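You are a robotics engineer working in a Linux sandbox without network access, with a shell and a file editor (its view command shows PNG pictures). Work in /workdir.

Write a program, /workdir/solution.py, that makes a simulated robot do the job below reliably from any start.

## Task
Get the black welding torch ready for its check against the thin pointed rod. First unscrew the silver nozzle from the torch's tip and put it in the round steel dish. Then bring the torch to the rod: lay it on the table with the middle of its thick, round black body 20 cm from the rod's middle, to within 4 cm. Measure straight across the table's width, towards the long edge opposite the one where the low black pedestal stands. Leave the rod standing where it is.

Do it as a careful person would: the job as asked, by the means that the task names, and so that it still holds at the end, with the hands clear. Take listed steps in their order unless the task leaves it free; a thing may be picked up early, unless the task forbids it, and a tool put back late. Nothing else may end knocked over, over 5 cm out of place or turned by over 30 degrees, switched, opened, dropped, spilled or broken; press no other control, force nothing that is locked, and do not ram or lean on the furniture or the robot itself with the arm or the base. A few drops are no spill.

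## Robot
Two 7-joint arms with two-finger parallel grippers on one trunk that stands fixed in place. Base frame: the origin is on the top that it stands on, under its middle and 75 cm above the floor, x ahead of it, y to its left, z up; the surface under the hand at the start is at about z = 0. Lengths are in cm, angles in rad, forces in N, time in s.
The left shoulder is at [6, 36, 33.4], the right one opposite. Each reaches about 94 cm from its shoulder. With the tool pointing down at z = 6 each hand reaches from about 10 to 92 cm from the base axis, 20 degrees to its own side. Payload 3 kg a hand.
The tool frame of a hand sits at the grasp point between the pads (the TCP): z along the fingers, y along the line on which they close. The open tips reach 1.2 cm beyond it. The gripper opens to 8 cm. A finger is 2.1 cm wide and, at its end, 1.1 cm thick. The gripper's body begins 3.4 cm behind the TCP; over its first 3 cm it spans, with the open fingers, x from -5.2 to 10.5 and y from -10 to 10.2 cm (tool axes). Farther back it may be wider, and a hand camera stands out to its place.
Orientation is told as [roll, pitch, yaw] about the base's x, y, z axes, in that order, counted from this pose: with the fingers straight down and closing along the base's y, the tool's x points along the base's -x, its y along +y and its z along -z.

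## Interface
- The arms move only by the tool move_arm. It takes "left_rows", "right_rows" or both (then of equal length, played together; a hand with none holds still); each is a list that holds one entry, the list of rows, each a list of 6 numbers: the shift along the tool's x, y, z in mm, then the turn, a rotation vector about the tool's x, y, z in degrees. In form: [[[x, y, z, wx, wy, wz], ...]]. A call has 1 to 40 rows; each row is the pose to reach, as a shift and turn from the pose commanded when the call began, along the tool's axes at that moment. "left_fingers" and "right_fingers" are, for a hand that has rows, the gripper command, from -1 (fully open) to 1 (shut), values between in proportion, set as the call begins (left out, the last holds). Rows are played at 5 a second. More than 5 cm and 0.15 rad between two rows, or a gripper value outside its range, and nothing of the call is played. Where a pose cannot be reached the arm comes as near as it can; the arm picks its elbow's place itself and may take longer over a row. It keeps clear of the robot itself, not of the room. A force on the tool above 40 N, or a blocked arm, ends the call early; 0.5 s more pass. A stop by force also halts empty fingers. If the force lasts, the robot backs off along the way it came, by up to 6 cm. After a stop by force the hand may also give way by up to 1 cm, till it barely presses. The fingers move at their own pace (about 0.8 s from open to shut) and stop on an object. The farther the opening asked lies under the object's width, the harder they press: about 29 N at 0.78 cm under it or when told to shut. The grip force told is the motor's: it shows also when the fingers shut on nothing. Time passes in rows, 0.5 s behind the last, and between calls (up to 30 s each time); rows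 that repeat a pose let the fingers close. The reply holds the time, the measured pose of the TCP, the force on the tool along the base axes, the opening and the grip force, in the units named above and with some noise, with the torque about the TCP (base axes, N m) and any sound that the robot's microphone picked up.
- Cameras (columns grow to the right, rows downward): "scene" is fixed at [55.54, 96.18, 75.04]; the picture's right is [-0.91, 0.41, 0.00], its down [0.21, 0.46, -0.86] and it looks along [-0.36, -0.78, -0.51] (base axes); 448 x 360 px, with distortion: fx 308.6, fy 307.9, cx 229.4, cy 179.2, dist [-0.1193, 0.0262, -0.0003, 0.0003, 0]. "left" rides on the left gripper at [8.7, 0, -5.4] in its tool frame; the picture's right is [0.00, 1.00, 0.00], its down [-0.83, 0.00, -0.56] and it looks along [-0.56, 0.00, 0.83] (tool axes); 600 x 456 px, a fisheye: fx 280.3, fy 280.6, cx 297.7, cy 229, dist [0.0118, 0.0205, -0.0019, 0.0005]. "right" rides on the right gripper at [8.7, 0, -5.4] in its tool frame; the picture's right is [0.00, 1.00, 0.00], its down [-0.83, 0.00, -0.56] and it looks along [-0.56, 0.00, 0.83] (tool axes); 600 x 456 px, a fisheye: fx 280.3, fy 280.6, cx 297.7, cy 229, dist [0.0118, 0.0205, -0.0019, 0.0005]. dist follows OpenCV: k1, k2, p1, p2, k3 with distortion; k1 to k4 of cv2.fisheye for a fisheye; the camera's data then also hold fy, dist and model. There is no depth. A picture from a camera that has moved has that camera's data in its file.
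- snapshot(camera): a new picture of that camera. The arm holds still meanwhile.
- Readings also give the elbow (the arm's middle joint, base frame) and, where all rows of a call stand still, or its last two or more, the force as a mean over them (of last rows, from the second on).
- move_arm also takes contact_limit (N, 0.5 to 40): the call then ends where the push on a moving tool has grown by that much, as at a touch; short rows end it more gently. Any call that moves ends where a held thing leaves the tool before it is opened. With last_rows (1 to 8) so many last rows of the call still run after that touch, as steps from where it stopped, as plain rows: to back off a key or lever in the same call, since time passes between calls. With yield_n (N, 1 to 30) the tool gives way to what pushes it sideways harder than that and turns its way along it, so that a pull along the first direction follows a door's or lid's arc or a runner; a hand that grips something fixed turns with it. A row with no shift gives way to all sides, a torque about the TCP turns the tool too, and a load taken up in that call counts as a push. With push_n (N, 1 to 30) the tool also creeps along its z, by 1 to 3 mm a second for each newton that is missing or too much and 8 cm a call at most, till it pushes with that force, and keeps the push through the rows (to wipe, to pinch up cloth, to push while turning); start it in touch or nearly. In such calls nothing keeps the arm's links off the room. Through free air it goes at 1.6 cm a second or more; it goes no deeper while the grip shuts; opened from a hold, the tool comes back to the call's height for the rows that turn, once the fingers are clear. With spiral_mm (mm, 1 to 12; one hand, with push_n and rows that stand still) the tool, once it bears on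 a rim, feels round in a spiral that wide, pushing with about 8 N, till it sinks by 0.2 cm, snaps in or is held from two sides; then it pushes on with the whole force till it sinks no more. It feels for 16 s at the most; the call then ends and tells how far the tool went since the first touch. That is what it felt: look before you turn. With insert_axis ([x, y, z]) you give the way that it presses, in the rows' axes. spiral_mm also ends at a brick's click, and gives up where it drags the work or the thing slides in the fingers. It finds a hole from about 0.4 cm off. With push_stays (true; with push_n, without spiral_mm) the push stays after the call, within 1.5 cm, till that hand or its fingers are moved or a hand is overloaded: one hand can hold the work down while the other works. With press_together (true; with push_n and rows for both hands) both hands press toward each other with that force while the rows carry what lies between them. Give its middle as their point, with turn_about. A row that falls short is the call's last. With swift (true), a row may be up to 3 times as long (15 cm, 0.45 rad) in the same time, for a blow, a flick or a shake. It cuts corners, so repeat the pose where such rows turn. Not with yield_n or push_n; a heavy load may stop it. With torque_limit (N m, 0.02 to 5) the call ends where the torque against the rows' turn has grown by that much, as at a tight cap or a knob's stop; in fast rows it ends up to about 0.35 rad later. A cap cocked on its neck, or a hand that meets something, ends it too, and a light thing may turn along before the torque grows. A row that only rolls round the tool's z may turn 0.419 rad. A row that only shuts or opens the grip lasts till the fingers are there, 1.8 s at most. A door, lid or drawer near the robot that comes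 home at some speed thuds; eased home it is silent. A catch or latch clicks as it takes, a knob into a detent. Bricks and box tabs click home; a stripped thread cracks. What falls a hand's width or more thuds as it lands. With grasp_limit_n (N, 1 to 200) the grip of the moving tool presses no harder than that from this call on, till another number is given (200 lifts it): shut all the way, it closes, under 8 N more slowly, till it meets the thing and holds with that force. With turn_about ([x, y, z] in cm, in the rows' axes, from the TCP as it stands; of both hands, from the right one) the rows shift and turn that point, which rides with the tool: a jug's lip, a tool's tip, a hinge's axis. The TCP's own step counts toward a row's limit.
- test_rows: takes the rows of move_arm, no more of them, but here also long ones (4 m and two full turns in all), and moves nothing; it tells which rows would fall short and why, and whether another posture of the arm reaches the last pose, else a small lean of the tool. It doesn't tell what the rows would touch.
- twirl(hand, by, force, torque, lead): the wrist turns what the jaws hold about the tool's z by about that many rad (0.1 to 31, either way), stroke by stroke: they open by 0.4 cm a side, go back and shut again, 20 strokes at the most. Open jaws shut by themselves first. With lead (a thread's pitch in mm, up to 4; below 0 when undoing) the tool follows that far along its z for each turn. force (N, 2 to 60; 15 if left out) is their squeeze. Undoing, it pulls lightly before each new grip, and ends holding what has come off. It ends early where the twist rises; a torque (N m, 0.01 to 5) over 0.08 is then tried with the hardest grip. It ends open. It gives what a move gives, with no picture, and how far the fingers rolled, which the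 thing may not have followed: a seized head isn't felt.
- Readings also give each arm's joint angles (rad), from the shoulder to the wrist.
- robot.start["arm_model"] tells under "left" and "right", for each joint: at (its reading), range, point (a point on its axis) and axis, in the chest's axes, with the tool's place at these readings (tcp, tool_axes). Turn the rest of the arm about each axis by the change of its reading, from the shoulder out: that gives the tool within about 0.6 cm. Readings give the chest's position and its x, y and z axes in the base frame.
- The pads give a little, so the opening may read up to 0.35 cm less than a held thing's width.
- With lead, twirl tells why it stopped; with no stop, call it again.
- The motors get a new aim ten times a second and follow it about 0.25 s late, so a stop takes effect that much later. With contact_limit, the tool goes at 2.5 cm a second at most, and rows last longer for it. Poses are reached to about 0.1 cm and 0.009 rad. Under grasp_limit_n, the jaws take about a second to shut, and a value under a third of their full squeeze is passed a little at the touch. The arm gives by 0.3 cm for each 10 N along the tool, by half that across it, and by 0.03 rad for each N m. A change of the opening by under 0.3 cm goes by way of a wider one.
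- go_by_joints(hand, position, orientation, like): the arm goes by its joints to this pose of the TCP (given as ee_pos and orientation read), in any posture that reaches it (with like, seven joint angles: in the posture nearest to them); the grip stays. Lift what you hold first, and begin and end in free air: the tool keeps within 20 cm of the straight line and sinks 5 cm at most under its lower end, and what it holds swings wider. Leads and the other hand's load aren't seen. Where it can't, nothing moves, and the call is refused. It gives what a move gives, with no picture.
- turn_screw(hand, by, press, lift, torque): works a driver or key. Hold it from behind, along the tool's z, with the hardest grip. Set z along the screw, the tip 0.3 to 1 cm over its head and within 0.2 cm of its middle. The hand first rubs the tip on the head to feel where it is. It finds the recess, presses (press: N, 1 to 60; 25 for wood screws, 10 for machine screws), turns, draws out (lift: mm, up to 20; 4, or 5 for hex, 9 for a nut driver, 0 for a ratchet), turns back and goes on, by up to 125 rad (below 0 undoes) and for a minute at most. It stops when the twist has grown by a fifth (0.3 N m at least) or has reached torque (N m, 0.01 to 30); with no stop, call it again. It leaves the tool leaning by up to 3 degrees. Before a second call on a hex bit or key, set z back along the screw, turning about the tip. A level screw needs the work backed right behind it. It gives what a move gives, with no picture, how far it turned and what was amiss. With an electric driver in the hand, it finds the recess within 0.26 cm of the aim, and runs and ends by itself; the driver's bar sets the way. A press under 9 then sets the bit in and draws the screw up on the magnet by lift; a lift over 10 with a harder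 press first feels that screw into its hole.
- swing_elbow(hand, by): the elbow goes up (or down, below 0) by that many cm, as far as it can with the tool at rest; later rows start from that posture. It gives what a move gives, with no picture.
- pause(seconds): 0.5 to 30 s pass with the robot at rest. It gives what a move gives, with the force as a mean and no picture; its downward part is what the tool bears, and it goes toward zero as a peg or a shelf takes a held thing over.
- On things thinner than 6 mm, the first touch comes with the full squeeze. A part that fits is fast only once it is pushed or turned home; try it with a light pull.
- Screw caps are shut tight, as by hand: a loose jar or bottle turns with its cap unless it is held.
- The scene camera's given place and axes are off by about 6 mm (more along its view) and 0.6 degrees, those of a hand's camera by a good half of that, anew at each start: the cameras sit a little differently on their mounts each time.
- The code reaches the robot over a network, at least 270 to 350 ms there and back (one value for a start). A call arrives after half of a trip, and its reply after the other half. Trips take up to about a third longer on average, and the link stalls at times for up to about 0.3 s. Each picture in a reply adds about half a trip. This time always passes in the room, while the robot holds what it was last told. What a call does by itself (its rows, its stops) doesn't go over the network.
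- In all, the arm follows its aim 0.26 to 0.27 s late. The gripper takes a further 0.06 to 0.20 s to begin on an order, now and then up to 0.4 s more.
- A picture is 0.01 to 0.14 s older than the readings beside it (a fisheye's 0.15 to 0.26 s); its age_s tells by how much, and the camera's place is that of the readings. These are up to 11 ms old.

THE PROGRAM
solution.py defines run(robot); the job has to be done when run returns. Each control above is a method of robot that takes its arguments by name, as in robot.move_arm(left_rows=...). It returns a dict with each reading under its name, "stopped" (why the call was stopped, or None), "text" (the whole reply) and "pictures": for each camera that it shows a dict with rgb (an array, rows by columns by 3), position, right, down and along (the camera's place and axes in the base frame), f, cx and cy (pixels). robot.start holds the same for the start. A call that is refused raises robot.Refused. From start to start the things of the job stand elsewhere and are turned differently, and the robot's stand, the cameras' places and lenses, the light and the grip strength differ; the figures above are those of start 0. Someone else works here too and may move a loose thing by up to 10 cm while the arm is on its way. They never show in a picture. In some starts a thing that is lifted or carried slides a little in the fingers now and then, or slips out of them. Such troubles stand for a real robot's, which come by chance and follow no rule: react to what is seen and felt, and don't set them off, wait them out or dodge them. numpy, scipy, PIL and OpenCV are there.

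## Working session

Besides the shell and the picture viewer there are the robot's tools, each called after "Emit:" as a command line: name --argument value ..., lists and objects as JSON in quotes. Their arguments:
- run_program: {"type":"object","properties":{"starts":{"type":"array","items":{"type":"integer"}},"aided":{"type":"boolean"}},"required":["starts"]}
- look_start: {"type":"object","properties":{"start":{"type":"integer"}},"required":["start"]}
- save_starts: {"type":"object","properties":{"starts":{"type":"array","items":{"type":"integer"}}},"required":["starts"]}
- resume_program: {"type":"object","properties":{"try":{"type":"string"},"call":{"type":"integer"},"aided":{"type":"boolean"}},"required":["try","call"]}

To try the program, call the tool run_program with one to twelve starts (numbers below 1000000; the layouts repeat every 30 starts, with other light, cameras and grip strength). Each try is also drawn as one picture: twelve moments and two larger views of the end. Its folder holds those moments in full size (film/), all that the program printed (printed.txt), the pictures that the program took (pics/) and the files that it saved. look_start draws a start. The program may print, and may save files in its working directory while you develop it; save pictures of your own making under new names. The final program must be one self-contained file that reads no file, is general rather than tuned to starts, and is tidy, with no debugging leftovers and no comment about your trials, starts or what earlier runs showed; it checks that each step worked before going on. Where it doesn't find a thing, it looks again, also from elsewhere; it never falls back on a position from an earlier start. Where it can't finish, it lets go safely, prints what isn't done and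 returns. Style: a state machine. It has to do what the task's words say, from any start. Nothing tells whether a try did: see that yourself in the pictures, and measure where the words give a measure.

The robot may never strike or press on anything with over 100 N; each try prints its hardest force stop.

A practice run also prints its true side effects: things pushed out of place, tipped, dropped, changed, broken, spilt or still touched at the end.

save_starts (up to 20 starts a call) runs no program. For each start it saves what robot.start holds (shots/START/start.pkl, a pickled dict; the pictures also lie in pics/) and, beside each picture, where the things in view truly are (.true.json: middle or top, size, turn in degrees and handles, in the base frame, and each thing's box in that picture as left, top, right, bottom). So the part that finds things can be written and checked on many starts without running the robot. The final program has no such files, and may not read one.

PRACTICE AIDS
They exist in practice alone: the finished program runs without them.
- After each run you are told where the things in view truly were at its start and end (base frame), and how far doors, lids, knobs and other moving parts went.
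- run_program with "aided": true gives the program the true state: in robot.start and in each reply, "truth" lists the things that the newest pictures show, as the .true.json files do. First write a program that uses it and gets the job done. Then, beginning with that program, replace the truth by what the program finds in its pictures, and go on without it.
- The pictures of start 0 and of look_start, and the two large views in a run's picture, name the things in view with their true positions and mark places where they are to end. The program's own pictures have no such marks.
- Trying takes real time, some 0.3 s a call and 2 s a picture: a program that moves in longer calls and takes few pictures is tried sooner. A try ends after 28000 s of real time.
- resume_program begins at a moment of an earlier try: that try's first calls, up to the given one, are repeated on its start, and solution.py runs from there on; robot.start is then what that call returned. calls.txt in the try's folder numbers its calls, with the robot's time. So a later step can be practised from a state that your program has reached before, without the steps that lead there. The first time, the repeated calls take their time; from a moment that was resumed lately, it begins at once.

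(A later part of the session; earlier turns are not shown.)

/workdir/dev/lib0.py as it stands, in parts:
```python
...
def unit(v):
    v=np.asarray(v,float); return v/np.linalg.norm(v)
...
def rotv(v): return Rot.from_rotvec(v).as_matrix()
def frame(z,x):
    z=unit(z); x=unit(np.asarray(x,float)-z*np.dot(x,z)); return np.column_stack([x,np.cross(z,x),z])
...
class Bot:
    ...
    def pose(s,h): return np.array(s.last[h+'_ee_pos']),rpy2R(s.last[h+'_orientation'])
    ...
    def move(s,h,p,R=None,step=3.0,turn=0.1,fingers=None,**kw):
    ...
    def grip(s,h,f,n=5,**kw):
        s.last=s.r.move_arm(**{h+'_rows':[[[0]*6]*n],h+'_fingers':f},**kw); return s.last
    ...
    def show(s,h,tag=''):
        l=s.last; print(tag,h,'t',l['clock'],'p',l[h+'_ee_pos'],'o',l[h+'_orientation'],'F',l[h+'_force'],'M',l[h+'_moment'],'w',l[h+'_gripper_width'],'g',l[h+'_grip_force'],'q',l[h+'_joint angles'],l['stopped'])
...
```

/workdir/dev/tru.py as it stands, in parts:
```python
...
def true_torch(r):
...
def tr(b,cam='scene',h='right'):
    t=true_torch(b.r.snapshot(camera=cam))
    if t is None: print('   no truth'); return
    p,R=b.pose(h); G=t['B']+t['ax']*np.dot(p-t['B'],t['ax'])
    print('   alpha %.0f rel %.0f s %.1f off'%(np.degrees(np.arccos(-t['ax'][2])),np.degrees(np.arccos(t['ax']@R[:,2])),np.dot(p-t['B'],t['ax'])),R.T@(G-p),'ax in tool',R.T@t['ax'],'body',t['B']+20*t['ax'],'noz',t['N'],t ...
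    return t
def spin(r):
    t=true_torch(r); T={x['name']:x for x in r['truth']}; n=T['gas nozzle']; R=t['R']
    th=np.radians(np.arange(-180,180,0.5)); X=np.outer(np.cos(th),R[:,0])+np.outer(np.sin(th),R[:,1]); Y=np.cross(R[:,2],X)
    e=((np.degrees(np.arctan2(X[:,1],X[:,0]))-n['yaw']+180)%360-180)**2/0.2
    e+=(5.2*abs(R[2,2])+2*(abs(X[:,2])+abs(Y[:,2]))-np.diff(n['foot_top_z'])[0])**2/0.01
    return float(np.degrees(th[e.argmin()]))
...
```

```bash
cd /workdir; ls; ls dev; cat dev/lib0.py dev/tru.py dev/up.py dev/e22.py; ls runs/036_start2 runs/036_start2/pics; cat runs/036_start2/calls.txt
```

```text
dev
dump.py
mont.py
pics
runs
shots
solution.py
start0
v
e1.py
e10.py
e11.py
e12.py
e13.py
e14.py
e15.py
e16.py
e17.py
e18.py
e19.py
e2.py
e20.py
e21.py
e22.py
e3.py
e4.py
e5.py
e6.py
e7.py
e8.py
e9.py
k1.py
k2.py
k3.py
kin.py
lib0.py
m1.py
m2.py
t1.py
tru.py
up.py
import numpy as np, cv2, pickle
from scipy.spatial.transform import Rotation as Rot
np.set_printoptions(precision=2, suppress=True, linewidth=200)
R0=np.diag([-1.,1,-1])
def unit(v):
    v=np.asarray(v,float); return v/np.linalg.norm(v)
def rpy2R(o): return Rot.from_euler('xyz',o).as_matrix()@R0
def R2rpy(R): return Rot.from_matrix(R@R0).as_euler('xyz')
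def rotv(v): return Rot.from_rotvec(v).as_matrix()
def frame(z,x):
    z=unit(z); x=unit(np.asarray(x,float)-z*np.dot(x,z)); return np.column_stack([x,np.cross(z,x),z])
CAM_P=np.array([8.7,0,-5.4]); CAM_R=np.column_stack([[0,1,0],unit([-0.8268,0,-0.5624]),unit([-0.5624,0,0.8268])])
def look_pose(eye,target,down):
    a=unit(np.asarray(target,float)-eye); d=unit(np.asarray(down,float)-a*np.dot(down,a)); r=np.cross(d,a)
    R=np.column_stack([r,d,a])@CAM_R.T
    return np.asarray(eye,float)-R@CAM_P,R
class Bot:
    def __init__(s,robot): s.r=robot; s.last=robot.start; s.log=[]
    def pose(s,h): return np.array(s.last[h+'_ee_pos']),rpy2R(s.last[h+'_orientation'])
    def rows(s,h,p,R,step=3.0,turn=0.1,n=None):
        p0,Ra=s.pose(h); d=Ra.T@(np.asarray(p)-p0); w=Rot.from_matrix(Ra.T@R).as_rotvec()
        n=n or max(1,int(np.ceil(max(np.linalg.norm(d)/step,np.linalg.norm(w)/turn))))
        return [list(map(float,np.r_[d*10*k/n,np.degrees(w)*k/n])) for k in range(1,n+1)]
    def move(s,h,p,R=None,step=3.0,turn=0.1,fingers=None,**kw):
        if R is None: R=s.pose(h)[1]
        while True:
            rows=s.rows(h,p,R,step,turn); more=len(rows)>40
            a={h+'_rows':[rows[:40]]}
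            if fingers is not None: a[h+'_fingers']=fingers
            s.last=s.r.move_arm(**a,**kw)
            if s.last['stopped']: print('STOP',s.last['stopped'])
            if not more or s.last['stopped']: break
        e=np.linalg.norm(s.pose(h)[0]-p); ea=Rot.from_matrix(s.pose(h)[1].T@R).magnitude()
        if e>0.5 or ea>0.03: print('short',h,round(e,2),round(ea,3))
        return s.last
    def grip(s,h,f,n=5,**kw):
        s.last=s.r.move_arm(**{h+'_rows':[[[0]*6]*n],h+'_fingers':f},**kw); return s.last
    def snap(s,c,name=None):
        r=s.r.snapshot(camera=c); p=r['pictures'][c]
        s.log.append((name,c,p,{k:v for k,v in r.items() if k not in('pictures','text')})); return p
    def show(s,h,tag=''):
        l=s.last; print(tag,h,'t',l['clock'],'p',l[h+'_ee_pos'],'o',l[h+'_orientation'],'F',l[h+'_force'],'M',l[h+'_moment'],'w',l[h+'_gripper_width'],'g',l[h+'_grip_force'],'q',l[h+'_joint angles'],l['stopped'])
    def save(s,n): pickle.dump(s.log,open(n,'wb'))
def project(pic,P):
    P=np.asarray(P,float); R=np.array([pic['right'],pic['down'],pic['along']]); c=(P-pic['position'])@R.T
    k=pic['dist']; r=np.hypot(c[...,0],c[...,1])+1e-12
    if pic['model']=='fisheye':
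        t=np.arctan2(r,c[...,2]); t2=t*t; td=t*(1+t2*(k[0]+t2*(k[1]+t2*(k[2]+t2*k[3])))); x=c[...,0]*td/r; y=c[...,1]*td/r
    else:
        a=c[...,0]/c[...,2]; b=c[...,1]/c[...,2]; r2=a*a+b*b; g=1+r2*(k[0]+r2*(k[1]+r2*k[4]))
        x=a*g+2*k[2]*a*b+k[3]*(r2+2*a*a); y=b*g+k[2]*(r2+2*b*b)+2*k[3]*a*b
    return np.stack([pic['f']*x+pic['cx'],pic['fy']*y+pic['cy']],-1)
def ortho(pic,o,ex,ey,w,h,res):
    X,Y=np.meshgrid(np.arange(0,w,res),np.arange(0,h,res))
    P=np.asarray(o)+X[...,None]*ex+Y[...,None]*ey
    uv=project(pic,P).astype(np.float32)
    return cv2.remap(pic['rgb'],uv[...,0],uv[...,1],cv2.INTER_CUBIC)
from scipy.optimize import least_squares
BEND=np.radians(40)
def true_torch(r):
    T={t['name']:t for t in r.get('truth',[])}
    if 'welding torch' not in T or 'gas nozzle' not in T: return None
    t=T['welding torch']; C=np.array(t['centre']); N=np.array(T['gas nozzle']['centre']); best=None
    def f(w):
        R=rotv(w); return np.r_[R@[9.59,0,-13.28]-(C-N), 10*(np.arccos(R[2,2])-np.radians(t['tilt'])), 10*np.hypot(R[0,0],R[1,0])*((np.arctan2(R[1,0],R[0,0])-np.radians(t['yaw'])+np.pi)%(2*np.pi)-np.pi)]
    for w in Rot.random(8,random_state=1).as_rotvec():
        s=least_squares(f,w)
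        if best is None or s.cost<best.cost: best=s
    R=rotv(best.x); ax=R@[np.sin(BEND),0,-np.cos(BEND)]
    return dict(N=N,R=R,B=N-R[:,2]*7.6,ax=ax,cost=best.cost)
def tr(b,cam='scene',h='right'):
    t=true_torch(b.r.snapshot(camera=cam))
    if t is None: print('   no truth'); return
    p,R=b.pose(h); G=t['B']+t['ax']*np.dot(p-t['B'],t['ax'])
    print('   alpha %.0f rel %.0f s %.1f off'%(np.degrees(np.arccos(-t['ax'][2])),np.degrees(np.arccos(t['ax']@R[:,2])),np.dot(p-t['B'],t['ax'])),R.T@(G-p),'ax in tool',R.T@t['ax'],'body',t['B']+20*t['ax'],'noz',t['N'],t['R'][:,2],'c%.2f'%t['cost'])
    return t
def spin(r):
    t=true_torch(r); T={x['name']:x for x in r['truth']}; n=T['gas nozzle']; R=t['R']
    th=np.radians(np.arange(-180,180,0.5)); X=np.outer(np.cos(th),R[:,0])+np.outer(np.sin(th),R[:,1]); Y=np.cross(R[:,2],X)
    e=((np.degrees(np.arctan2(X[:,1],X[:,0]))-n['yaw']+180)%360-180)**2/0.2
    e+=(5.2*abs(R[2,2])+2*(abs(X[:,2])+abs(Y[:,2]))-np.diff(n['foot_top_z'])[0])**2/0.01
    return float(np.degrees(th[e.argmin()]))
def hold2(b,robot,als,s=12.4):
    h='right'; t=true_torch(robot.start); B,ax=t['B'],t['ax']; hx=unit([ax[0],ax[1],0])
    def RR(beta):
        be=np.radians(beta); return frame(hx*np.sin(be)-np.array([0,0,1.])*np.cos(be),hx)
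    R=RR(29); G=B+ax*s
    b.move(h,G-R[:,2]*10,R,fingers=-0.6)
    b.move(h,G,R,step=1); b.grip(h,1,8)
    C0=B+ax*20
    for al in als:
        a=np.radians(al); P=C0+hx*4.9*np.radians(101-al)-hx*(20-s)*np.sin(a); P[2]=max((20-s)*np.cos(a)+4.9,(26.5-s)*np.cos(a)+4.4*np.sin(a))-0.3
        b.move(h,P,RR(al-72),step=1,turn=0.05)
    return true_torch(robot.snapshot(camera='scene')) or true_torch(robot.snapshot(camera='left'))
def spinbox(r,cam='left'):
    t=true_torch(r); T={x['name']:x for x in r['truth']}; n=T['gas nozzle']; R=t['R']; pic=r['pictures'][cam]; bx=np.array(n['box'],float)
    C=np.array([[x,y,z] for x in(-1,1) for y in(-1,1) for z in(-2.6,2.6)]); best=[]
    ths=np.arange(-6,14,0.25)
    for th in ths:
        uv=project(pic,t['N']+C@(R@rotv([0,0,np.radians(th)])).T); best.append(abs(np.ptp(uv[:,0])-(bx[2]-bx[0])))
    return ths[np.argmin(best)],int(bx[2]-bx[0])
Z=np.array([0,0,1.])
def path(b,h,poses,**kw):
    p0,R0_=b.pose(h); rows=[]; pa,Ra=p0,R0_
    for p,R in poses:
        w=Rot.from_matrix(Ra.T@R).as_rotvec(); n=max(1,int(np.ceil(max(np.linalg.norm(p-pa)/1.2,np.linalg.norm(w)/0.07))))
        for k in range(1,n+1):
            rows.append(list(map(float,np.r_[R0_.T@(pa+(p-pa)*k/n-p0)*10,np.degrees(Rot.from_matrix(R0_.T@Ra@rotv(w*k/n)).as_rotvec())])))
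        pa,Ra=p,R
    b.last=b.r.move_arm(**{h+'_rows':[rows]},**kw)
    if b.last['stopped']: print('STOP',b.last['stopped'])
def upright(b,robot,s=12.5,ga=-30):
    h='right'; t=true_torch(robot.start); B,ax=t['B'],t['ax']; hx=unit([ax[0],ax[1],0])
    Rg=frame(hx*np.sin(.5)-Z*np.cos(.5),hx); G=B+ax*s; C=B+20*ax
    b.move(h,G-Rg[:,2]*10,Rg,fingers=-0.6); b.move(h,G,Rg,step=1); b.grip(h,1,8)
    spot=B+hx*6+np.cross(Z,hx)*3
    def P(al,u):
        Q=rotv(Z*np.radians(ga*u))@rotv(np.cross(Z,hx)*np.radians(100.5-al)); a=np.radians(al)
        c=C+hx*1.5*min(1,(100.5-al)/30)*(1-u)+(spot-C)*u; c[2]=max(4.9,6.5*np.cos(a)+4.4*np.sin(a))-0.2+1.2*(al<25)
        return c+Q@(G-C),Q@Rg
    for grp in ([(85,0),(70,0),(55,0)],[(40,0),(28,0),(15,0.1)],[(5,0.5),(0,1)]):
        path(b,h,[P(*x) for x in grp]); tr(b); b.show(h)
    p,R=b.pose(h); b.move(h,p-Z*3,R,step=0.3,contact_limit=12); b.show(h); return tr(b)
def run(robot):
    b=Bot(robot); g='left'
    t=upright(b,robot); n=t['R'][:,2]; R=rotv(n*np.radians(-70))@frame(unit(-Z+n*n[2]),n)
    b.last=robot.go_by_joints(hand=g,position=list(map(float,t['N']-R[:,2]*9)),orientation=list(map(float,R2rpy(R))),like=[0.4,0.7,0.3,1.6,1.6,1.0,1.6]); b.show(g)
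    b.snap('left'); b.snap('right'); b.snap('scene')
runs/036_start2:
calls.txt
film
film.png
pics
printed.txt
solution.py

runs/036_start2/pics:
000_left.json
000_left.png
000_right.json
000_right.png
000_scene.json
000_scene.png
007_scene.json
007_scene.png
009_scene.json
009_scene.png
011_scene.json
011_scene.png
013_scene.json
013_scene.png
015_left.json
015_left.png
016_right.json
016_right.png
017_scene.json
017_scene.png
1 4.7 s move_arm
2 7.7 s move_arm
3 10.6 s move_arm
4 13.9 s move_arm
5 14.2 s snapshot
6 17.5 s move_arm
7 17.9 s snapshot
8 21.2 s move_arm
9 21.6 s snapshot
10 24.2 s move_arm
11 24.6 s snapshot
12 27.9 s go_by_joints
13 28.2 s snapshot
14 28.8 s snapshot
15 29.3 s snapshot
```

```bash
cd /workdir; cat dev/e21.py; cat dev/kin.py; cat dev/k2.py; cat mont.py; cat runs/036_start2/printed.txt
```

```text
def run(robot):
    b=Bot(robot); g='left'; h='right'
    b.last=robot.pause(seconds=0.5)
    t=true_torch(robot.snapshot(camera='scene')); n0=t['R'][:,2]
    R=frame(unit(np.array([0,0,-1.])+n0*n0[2]),n0)
    b.move(g,t['N']-R[:,2]*8,R,fingers=-0.3); b.grip(g,-0.3,1,grasp_limit_n=21)
    def look():
        r=robot.snapshot(camera=g); T={x['name']:x for x in r['truth']}; return true_torch(r),spin(r),T['welding torch'],T['gas nozzle']
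    t=look()[0]
    for z,ck,pt in [(0,0.12,0)]:
        N=t['N']; n0=t['R'][:,2]; R=rotv(n0*-0.1)@frame(unit(np.array([0,0,-1.])+n0*n0[2]),n0)@rotv([0,-pt,0])@rotv([0,0,ck]); off=np.array([0,0,z]); out=[]
        b.move(g,N-R@off,R,step=1); b.grip(g,1,6); R1=b.pose(g)[1]; a=R1.T@n0
        for d in [1]*9+[-1]*7:
            l=b.last=robot.move_arm(left_rows=[[[0,0,0,*(a*d*2*j)] for j in (1,2,2,2)]],turn_about=list(map(float,off))); p,R2=b.pose(g)
            M=np.array(l['left_moment'])+np.cross((p-N)/100,l['left_force']); t,s,T,Z=look()
            print('%.1f'%np.degrees(Rot.from_matrix(R2@R1.T).as_rotvec()@n0),'T %d'%(-100*(M@n0)),'w',l['left_gripper_width'],l['left_grip_force'],R2.T@M,R2.T@(t['N']-p),'spin',round(s),T['centre'],T['yaw'],T['tilt'],Z['yaw'],Z['tilt'],Z['foot_top_z'])
class Arm:
    def __init__(s,model,chest=(0,0,33.4)):
        s.at=np.array(model['at']); s.rng=np.array(model['range']); s.pt=np.array(model['point'])+chest
        s.ax=np.array(model['axis']); s.ax/=np.linalg.norm(s.ax,axis=1)[:,None]
        s.tcp=np.array(model['tcp'])+chest; s.R=Rot.from_matrix(np.array(model['tool_axes']).T).as_matrix()
    def fk(s,q):
        q=np.atleast_2d(q); n=len(q); R=np.tile(np.eye(3),(n,1,1)); t=np.zeros((n,3)); P=[];A=[]
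        for j in range(7):
            P.append(R@s.pt[j]+t); A.append(R@s.ax[j])
            Q=Rot.from_rotvec(np.outer(q[:,j]-s.at[j],s.ax[j])).as_matrix()
            t=t+np.einsum('nij,nj->ni',R,s.pt[j]-Q@s.pt[j]); R=R@Q
        return R@s.tcp+t,R@s.R,np.stack(P,1),np.stack(A,1)
    def ik(s,p,R,q,it=60):
        q=np.array(np.atleast_2d(q),float); mid=s.rng.mean(1); half=(s.rng[:,1]-s.rng[:,0])/2
        for k in range(it):
            pp,RR,P,A=s.fk(q)
            e=np.concatenate([(p-pp)/30,Rot.from_matrix(R@RR.transpose(0,2,1)).as_rotvec()],1)
            J=np.concatenate([np.cross(A,(pp[:,None]-P)/30),A],2).transpose(0,2,1)
            Ji=J.transpose(0,2,1)@np.linalg.inv(J@J.transpose(0,2,1)+0.002*np.eye(6))
            u=(q-mid)/half; g=-0.3*u**5*(k<it-10)
            dq=(Ji@(e-(J@g[...,None])[...,0])[...,None])[...,0]+g
            dq*=np.minimum(1,0.4/(np.abs(dq).max(1,keepdims=True)+1e-9))
            q=np.clip(q+dq,s.rng[:,0]+0.02,s.rng[:,1]-0.02)
        return q,np.linalg.norm(e,axis=1),np.minimum(q-s.rng[:,0],s.rng[:,1]-q).min(1)
exec(open('dev/lib0.py').read()); exec(open('dev/kin.py').read())
S=pickle.load(open('shots/1/start.pkl','rb')); A={h:Arm(S['arm_model'][h]) for h in('left','right')}
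Z=np.array([0,0,1.])
def spheres(arm,q):
    p,R,P,Ax=arm.fk(q); out=[]; rad=[]
    for a,b_,r in((P[:,1],P[:,2],7),(P[:,3],P[:,4],6.5)):
        for u in np.linspace(0,1,6): out.append(a+(b_-a)*u); rad.append(r)
    for loc,r in(((0,0,-21),6),((0,0,-27),5),((0,0,-14),5),((0,7,-7),3.5),((0,-7,-7),3.5),((0,0,-7),5),((8,0,-6.5),3.5),((0,0,-1),2.5)):
        out.append(p+R@np.array(loc,float)); rad.append(r)
    return np.stack(out,1),np.array(rad)
def clear(ql,qr):
    a,ra=spheres(A['left'],ql); b,rb=spheres(A['right'],qr)
    return (np.linalg.norm(a[:,:,None]-b[:,None],axis=-1)-ra[:,None]-rb).min((1,2)),(a[...,2]-ra).min(1)
def follow(arm,poses,q):
    m=9
    for p,R in poses:
        q,e,mm=arm.ik(p,R,q,it=25); m=np.minimum(m,np.where(e<0.01,mm,-1))
    return q,m
if __name__=='__main__':
  rng=np.random.default_rng(0)
  for N0 in (np.array([47.4,-15.9,1.1]),):
    n=unit([0.33,0.94,-0.03]); B=N0-7.6*n; ax=unit([0.342,-0.922,0.183]); hx=unit([ax[0],ax[1],0]); C=B+20*ax; G=B+12.5*ax
    Rg=frame(hx*np.sin(.5)-Z*np.cos(.5),hx); q0,e,m=A['right'].ik(G,Rg,A['right'].at); print('grasp',q0,m)
    for al in (0,20,40):
      for ga in (-30,0,30,60,90):
        def T(al,ga):
            Q=rotv(Z*np.radians(ga))@rotv(np.cross(Z,hx)*np.radians(100.5-al)); a=np.radians(al)
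            c=C.copy(); c[2]=max(4.9,6.5*np.cos(a)+4.4*np.sin(a)); return c,Q
        poses=[]
        for u in np.linspace(0,1,8):
            c,Q=T(100.5+(al-100.5)*u,ga*u); poses.append((c+Q@(G-C),Q@Rg))
        qr,mr=follow(A['right'],poses,q0); N=c+Q@(N0-C); nn=Q@n
        seeds=np.vstack([A['left'].at,A['left'].at+rng.normal(size=(11,7))*[.6,.3,.6,.4,1.2,.6,1]])
        q,e,m=A['left'].ik(N,frame(-nn,Z),seeds); 
        m=np.minimum(q-A['left'].rng[:,0],A['left'].rng[:,1]-q)[:,:6].min(1); ok=(e<0.01); cl,low=clear(q,qr); k=np.argmax(np.where(ok,np.minimum(m,0.5)+cl/100,-9))
        res=[]
        for sx in (1,-1):
          for ps in range(-120,121,30):
            R=rotv(nn*np.radians(ps))@frame(unit(-Z+nn*nn[2]),sx*nn); ms=[];cs=[];lows=[]
            qq,e,mm=A['left'].ik(N,rotv(-nn*0.35)@R,seeds,it=40); mm=np.where(e<0.01,mm,-1); c1,l1=clear(qq,qr)
            q2,m2=follow(A['left'],[(N,R),(N,rotv(nn*0.35)@R)],qq); c2,l2=clear(q2,qr)
            sc=np.minimum(np.minimum(mm,m2),np.minimum(np.minimum(c1,c2)/25,(np.minimum(l1,l2)-10)/20)); j=sc.argmax(); res.append((round(sc[j],2),sx,ps,round(min(mm[j],m2[j]),2),round(min(c1[j],c2[j])),round(min(l1[j],l2[j])),qq[j].round(1).tolist()))
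        res.sort(reverse=True)
        print('al',al,'ga',ga,'mr %.2f'%mr[0],'N',N.round(),'n',nn,'| axial m %.2f cl %.0f'%(m[k]*ok[k],cl[k]),'|',*[tuple(map(float,r[:6])) for r in res[:2]],res[0][6])
import cv2, numpy as np, sys
def mont(files, out, cols, scale=1.0):
    ims=[cv2.imread(f) for f in files]
    ims=[cv2.resize(i,None,fx=scale,fy=scale,interpolation=cv2.INTER_AREA if scale<1 else cv2.INTER_CUBIC) for i in ims]
    h=max(i.shape[0] for i in ims); w=max(i.shape[1] for i in ims)
    rows=(len(ims)+cols-1)//cols
    M=np.zeros((rows*h,cols*w,3),np.uint8)
    for k,i in enumerate(ims):
        M[k//cols*h:k//cols*h+i.shape[0],k%cols*w:k%cols*w+i.shape[1]]=i
    cv2.imwrite(out,M)
if __name__=='__main__':
    mont(sys.argv[4:],sys.argv[1],int(sys.argv[2]),float(sys.argv[3]))
   alpha 51 rel 68 s 12.5 off [-0.05  0.24  0.14] ax in tool [ 0.93 -0.02  0.37] body [ 51.97 -37.59   6.77] noz [ 49.2 -17.6  23.6] [0.39 0.72 0.58] c0.00
 right t 13.9 p [50.07, -32.14, 11.55] o [0.0, -0.297, 1.923] F [1.1, -1.3, -8.4] M [0.06, 0.05, 0.0] w 3.64 g 21.1 q [-0.764, 0.215, 0.766, 2.522, 0.237, 0.583, -2.129] None
   alpha 1 rel 57 s 12.5 off [ 0.01  0.33 -0.03] ax in tool [0.84 0.02 0.55] body [ 50.99 -34.76   8.06] noz [ 56.2 -33.9  33.8] [0.65 0.09 0.76] c0.00
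 right t 17.5 p [51.4, -34.57, 15.56] o [-0.002, -0.989, 1.873] F [-0.3, 0.2, -12.6] M [0.0, 0.07, 0.02] w 3.64 g 20.8 q [-1.023, 0.463, 0.78, 2.232, 0.548, 1.194, -2.449] None
   alpha 9 rel 63 s 12.4 off [-0.04  0.28  0.07] ax in tool [0.89 0.01 0.46] body [ 49.64 -21.42   7.48] noz [ 53.9 -27.   32.8] [ 0.6  -0.33  0.73] c0.00
 right t 21.2 p [49.8, -22.71, 15.0] o [0.009, -1.249, 1.392] F [-0.3, 0.0, -13.1] M [-0.1, 0.06, -0.03] w 3.64 g 21.3 q [-1.122, 0.492, 1.045, 2.525, 1.306, 0.869, -2.69] None
STOP stopped in row 8 (right hand): the force on the tool changed by as much as was asked; the commanded pose now lies on the row's line, as far along as the tool got
short right 1.39 0.002
 right t 24.2 p [49.86, -22.61, 13.39] o [0.005, -1.25, 1.396] F [0.1, 0.1, -11.3] M [-0.07, 0.02, -0.01] w 3.64 g 21.3 q [-1.084, 0.55, 1.005, 2.51, 1.295, 0.834, -2.719] stopped in row 8 (right hand): the force on the tool changed by as much as was asked; the commanded pose now lies on the row's line, as far along as the tool got
   alpha 7 rel 65 s 12.4 off [-0.05  0.23  0.11] ax in tool [0.91 0.01 0.42] body [ 49.72 -21.58   5.9 ] noz [ 54.1 -26.2  31.4] [ 0.6  -0.3   0.74] c0.00
 left t 27.9 p [55.93, -17.61, 33.42] o [1.224, 0.838, 2.674] F [0.4, 0.0, 0.0] M [-0.03, 0.06, 0.04] w 7.99 g 0.1 q [0.272, 0.485, 0.428, 1.735, 1.477, 0.96, 1.7] None
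```

```bash
cd /workdir; python mont.py v/a.png 2 1.2 runs/036_start2/pics/015_left.png runs/036_start2/pics/016_right.png runs/036_start2/pics/017_scene.png runs/036_start2/pics/000_scene.png
```

```text
(no output)
```

View /workdir/v/a.png

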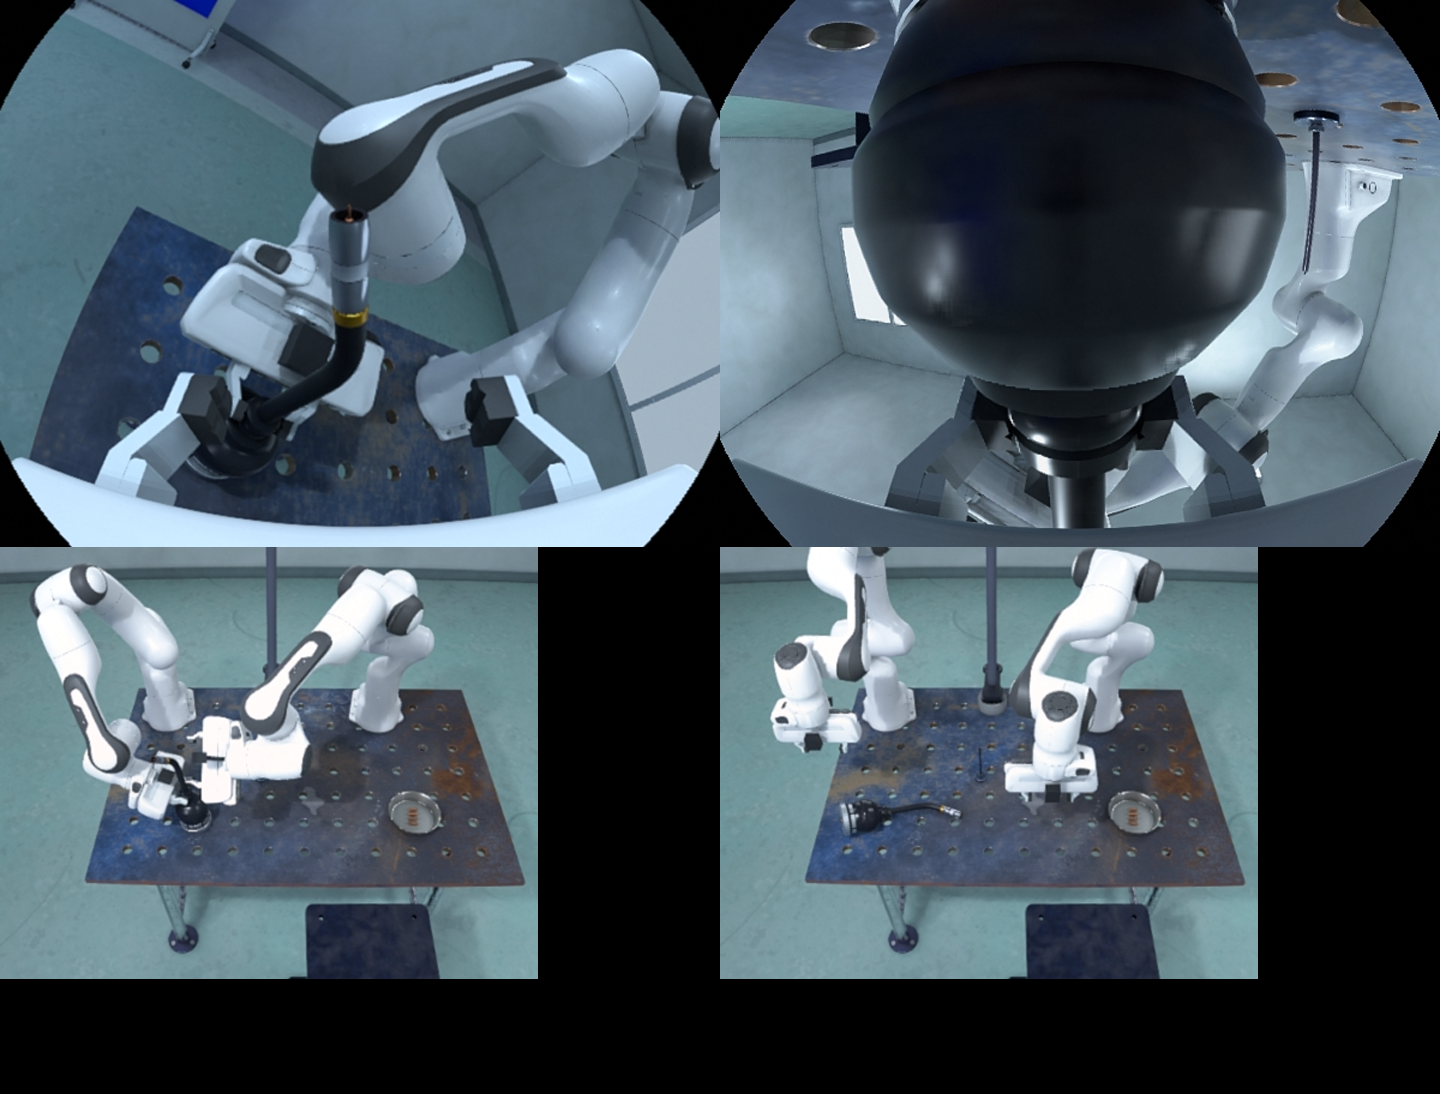

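```bash
cd /workdir; cat > dev/e23.py <<'EOF'
Z=np.array([0,0,1.])
def run(robot):
    b=Bot(robot); g='left'; h='right'
    b.last=robot.pause(seconds=0.5); b.show(h)
    for k in range(4):
        p,R=b.pose(h); b.move(h,p-Z*0.25,R); b.last=robot.pause(seconds=0.5); print(b.last['right_force'],b.last['right_moment'],b.last['right_ee_pos'])
        if b.last['right_force'][2]>1: break
    tr(b)
    def look():
        r=robot.snapshot(camera=g); T={x['name']:x for x in r['truth']}; return true_torch(r),spin(r),T['welding torch'],T['gas nozzle']
    t=look()[0]; N=t['N']; n=t['R'][:,2]
    def RR(psi): return rotv(n*np.radians(psi))@frame(unit(-Z+n*n[2]),n)
    b.move(g,N-RR(-70)[:,2]*6,RR(-70),fingers=0); b.move(g,N,RR(-70),step=1); b.move(g,N,RR(-100)); 
    for k in range(3):
        b.grip(g,1,5); R1=b.pose(g)[1]; print('stroke',k)
        for psi in range(-90,-39,10):
            l=b.move(g,N,RR(psi),turn=0.06); p,R2=b.pose(g)
            M=np.array(l['left_moment'])+np.cross((p-N)/100,l['left_force']); t,s,T,Zz=look()
            print('%.1f'%np.degrees(Rot.from_matrix(R2@R1.T).as_rotvec()@n),'T %d'%(-100*(M@n)),'w',l['left_gripper_width'],l['left_grip_force'],R2.T@l['left_force'],R2.T@(t['N']-p),'spin',round(s),T['yaw'],T['tilt'])
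        b.grip(g,0,3); t=look()[0]; N=t['N']; n=t['R'][:,2]; b.move(g,N,RR(-100))
EOF
cat dev/lib0.py dev/tru.py dev/e23.py > solution.py
```

```text
(no output)
```

Emit:
resume_program --try "runs/036_start2" --call 15 --aided true

```text
start 2: the program ran to its end; ended at 107 s after 58 calls; force stops 0; side effects: torch is still touched; picture: runs/037_start2/film.png
truly, at the start (base frame, cm): welding torch middle [51.9, -26.4, 3.9], turned -19.0 degrees; gas nozzle middle [47.4, -10.9, 1.1], turned -19.0 degrees; steel parts dish middle [49.1, 41.7, 2.1], turned 82.0 degrees; welding table top top [30.0, 10.0, 0.0], turned -90.0 degrees; contact tip middle [51.6, 41.4, 1.7], turned 172.0 degrees; contact tip middle [49.9, 41.6, 1.7], turned 177.0 degrees; contact tip middle [48.2, 41.8, 1.7], turned -178.0 degrees; contact tip middle [46.5, 42.0, 1.7], turned -173.0 degrees
truly, at the end (base frame, cm): welding torch middle [53.1, -23.7, 15.1], turned -16.0 degrees; gas nozzle middle [54.2, -25.3, 31.4], turned 10.0 degrees; steel parts dish middle [49.1, 41.7, 2.1], turned 82.0 degrees; welding table top top [30.0, 10.0, 0.0], turned -90.0 degrees; thin pointed rod middle [33.1, -3.0, 6.9], turned -78.0 degrees
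 right t 30.7 p [49.87, -22.63, 13.42] o [0.007, -1.257, 1.395] F [-0.3, -0.1, -12.2] M [-0.09, 0.1, -0.02] w 3.62 g 21.2 q [-1.086, 0.553, 1.005, 2.51, 1.293, 0.838, -2.721] None
[0.5, 2.8, -4.1] [0.04, 0.08, -0.02] [49.89, -22.57, 13.4]
[-0.4, 4.1, 5.5] [-0.02, 0.16, -0.02] [49.91, -22.45, 13.38]
   alpha 6 rel 67 s 12.4 off [ 0.    0.32 -0.01] ax in tool [0.92 0.01 0.4 ] body [ 49.64 -21.65   5.84] noz [ 54.1 -25.8  31.4] [ 0.6  -0.28  0.75] c0.00
stroke 0
9.4 T 17 w 1.86 20.6 [ 1.58  1.54 -0.16] [ 0.    0.   -0.18] spin 0 -15.0 42
20.1 T 6 w 1.86 20.5 [ 1.06  0.97 -0.59] [ 0.05 -0.04 -0.18] spin 0 -15.0 42
29.7 T 10 w 1.86 21.2 [-0.9   0.76 -1.3 ] [ 0.02 -0.02 -0.17] spin 0 -15.0 42
39.9 T 3 w 1.86 21.2 [-2.66 -1.65  0.5 ] [ 0.01 -0.03 -0.22] spin 0 -15.0 42
50.1 T 5 w 1.86 21.1 [-4.37 -2.72  1.52] [-0.07  0.03 -0.22] spin 0 -15.0 42
59.7 T 9 w 1.86 21.2 [-1.72 -1.09  0.88] [-0.12  0.04 -0.12] spin 0 -15.0 41
stroke 1
9.7 T 7 w 1.89 20.7 [ 0.1   1.99 -1.1 ] [0.01 0.02 0.04] spin 0 -15.0 42
19.9 T 27 w 1.88 20.9 [0.38 0.01 0.73] [ 0.04 -0.   -0.02] spin 1 -15.0 42
30.1 T 14 w 1.89 21.4 [-1.84  1.02 -0.09] [ 0.03 -0.01 -0.14] spin 0 -15.0 42
40.1 T 1 w 1.87 21.2 [-1.77  0.92  0.03] [ 0.02 -0.05 -0.02] spin 0 -15.0 42
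50.4 T 2 w 1.9 21.5 [-5.11 -1.91  1.68] [-0.05  0.   -0.1 ] spin 2 -15.0 42
59.6 T 13 w 1.9 21.1 [-2.8  -1.46  0.37] [-0.13  0.05  0.05] spin 2 -15.0 42
stroke 2
9.7 T 10 w 1.86 20.6 [-0.18  1.1   0.1 ] [-0.06  0.01 -0.12] spin 2 -15.0 42
19.9 T 24 w 1.86 21.0 [ 3.23  1.69 -0.67] [-0.04  0.02  0.01] spin 2 -15.0 42
30.4 T 7 w 1.86 21.4 [ 3.7   3.84 -1.04] [-0.02  0.05  0.02] spin 10 -15.0 42
39.9 T 10 w 1.87 21.0 [ 4.64  1.07 -1.88] [0.01 0.   0.15] spin 10 -15.0 42
50.0 T 11 w 1.86 20.5 [ 3.96  1.51 -1.81] [0.02 0.01 0.05] spin 10 -15.0 42
60.0 T 18 w 1.89 20.8 [ 2.58  0.03 -2.09] [-0.02 -0.01  0.  ] spin 19 -15.0 42
```

```bash
cd /workdir; cat > dev/e24.py <<'EOF'
Z=np.array([0,0,1.])
def run(robot):
    b=Bot(robot); g='left'; h='right'
    b.last=robot.pause(seconds=0.5)
    def look():
        r=robot.snapshot(camera=g); T={x['name']:x for x in r['truth']}; return true_torch(r),spin(r),T['welding torch'],T['gas nozzle']
    t=look()[0]; N=t['N']; n=t['R'][:,2]
    def RR(psi): return rotv(n*np.radians(psi))@frame(unit(-Z+n*n[2]),n)
    b.move(g,N,RR(-100)); N0=N.copy()
    for k in range(26):
        b.grip(g,1,4); R1=b.pose(g)[1]
        l=b.move(g,N,RR(-40),turn=0.14); p,R2=b.pose(g)
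        M=np.array(l['left_moment'])+np.cross((p-N)/100,l['left_force'])
        l2=b.move(g,N+n*0.3,RR(-40))
        r=robot.snapshot(camera=g); T={x['name']:x for x in r['truth']}; z=T['gas nozzle']; tt=T['welding torch']
        print(k,'%.1f'%np.degrees(Rot.from_matrix(R2@R1.T).as_rotvec()@n),'T %d'%(-100*(M@n)),'w',l['left_gripper_width'],R2.T@l['left_force'],R2.T@l2['left_force'],R2.T@(z['centre']-p),'spin',round(spin(r)),z['yaw'],z['tilt'],'d %.2f'%((np.array(z['centre'])-tt['centre'])@n),tt['yaw'],tt['tilt'])
        if k>8 and abs((R2.T@l2['left_force'])[0]-(R2.T@l['left_force'])[0])<1.0: print('free?'); break
        b.move(g,N,RR(-40)); b.grip(g,0,2); b.move(g,N,RR(-100),turn=0.14)
EOF
cat dev/lib0.py dev/tru.py dev/e24.py > solution.py; python -c "import mujoco" 2>&1 | tail -1
```

```text
(no output)
```

Emit:
resume_program --try "runs/037_start2" --call 58 --aided true

```text
start 2: the program ran to its end; ended at 207 s after 70 calls; force stops 0; side effects: torch is still touched; torch/cap is still touched; picture: runs/038_start2/film.png
truly, at the start (base frame, cm): welding torch middle [51.9, -26.4, 3.9], turned -19.0 degrees; gas nozzle middle [47.4, -10.9, 1.1], turned -19.0 degrees; steel parts dish middle [49.1, 41.7, 2.1], turned 82.0 degrees; welding table top top [30.0, 10.0, 0.0], turned -90.0 degrees; contact tip middle [51.6, 41.4, 1.7], turned 172.0 degrees; contact tip middle [49.9, 41.6, 1.7], turned 177.0 degrees; contact tip middle [48.2, 41.8, 1.7], turned -178.0 degrees; contact tip middle [46.5, 42.0, 1.7], turned -173.0 degrees
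truly, at the end (base frame, cm): welding torch middle [52.9, -23.7, 15.1], turned -17.0 degrees; gas nozzle middle [53.7, -24.7, 31.5], turned -7.0 degrees; steel parts dish middle [49.1, 41.7, 2.1], turned 82.0 degrees; welding table top top [30.0, 10.0, 0.0], turned -90.0 degrees; thin pointed rod middle [33.1, -3.0, 6.9], turned -78.0 degrees
0 59.9 T 13 w 1.86 [ 1.01  1.77 -1.92] [ 0.81  0.55 -3.05] [0.07 0.08 0.38] spin 6 -8.0 42 d 13.39 -15.0 42
1 59.8 T 6 w 1.9 [ 2.24  0.06 -2.36] [-0.24 -0.49 -3.52] [0.13 0.09 0.43] spin 6 -7.0 42 d 13.39 -15.0 42
2 59.7 T 10 w 1.86 [ 0.62 -1.47  0.46] [-6.   -4.77  1.12] [0.05 0.09 0.05] spin 6 -7.0 42 d 13.27 -15.0 42
3 59.9 T 13 w 1.88 [ 1.87 -1.99 -0.11] [ 2.71 -1.24 -2.57] [-0.26  0.04  0.  ] spin 7 -7.0 41 d 13.16 -16.0 41
4 59.7 T 10 w 1.86 [-1.28  0.93 -1.25] [-8.18 -2.5   0.69] [0.19 0.15 0.01] spin 7 -7.0 42 d 13.22 -16.0 42
short left 0.73 0.012
5 59.1 T 12 w 1.88 [ 4.03 -1.58  0.24] [ 4.94 -2.15 -1.66] [-0.61  0.12 -0.43] spin 7 -7.0 40 d 13.12 -17.0 40
short left 0.67 0.005
short left 0.57 0.008
6 59.5 T 13 w 1.9 [-4.81 -0.45 -0.33] [-13.06  -4.24   3.27] [0.42 0.12 0.04] spin 7 -7.0 42 d 13.28 -16.0 42
short left 1.16 0.018
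short left 0.55 0.007
7 59.7 T 14 w 1.89 [ 5.01 -3.12  2.34] [ 9.06 -2.35 -1.52] [-0.96  0.1  -0.56] spin 7 -8.0 40 d 12.97 -17.0 40
short left 0.52 0.013
short left 1.08 0.006
short left 0.76 0.015
8 60.5 T 13 w 1.91 [-9.36 -3.21  2.33] [-13.92  -5.78   5.47] [ 0.65  0.42 -0.34] spin 7 -6.0 41 d 13.29 -16.0 41
short left 0.92 0.02
9 59.6 T 18 w 1.87 [ 3.08 -3.7   1.36] [ 3.3  -4.69  1.04] [-0.79  0.01 -0.67] spin 8 -7.0 40 d 13.00 -17.0 40
free?
```

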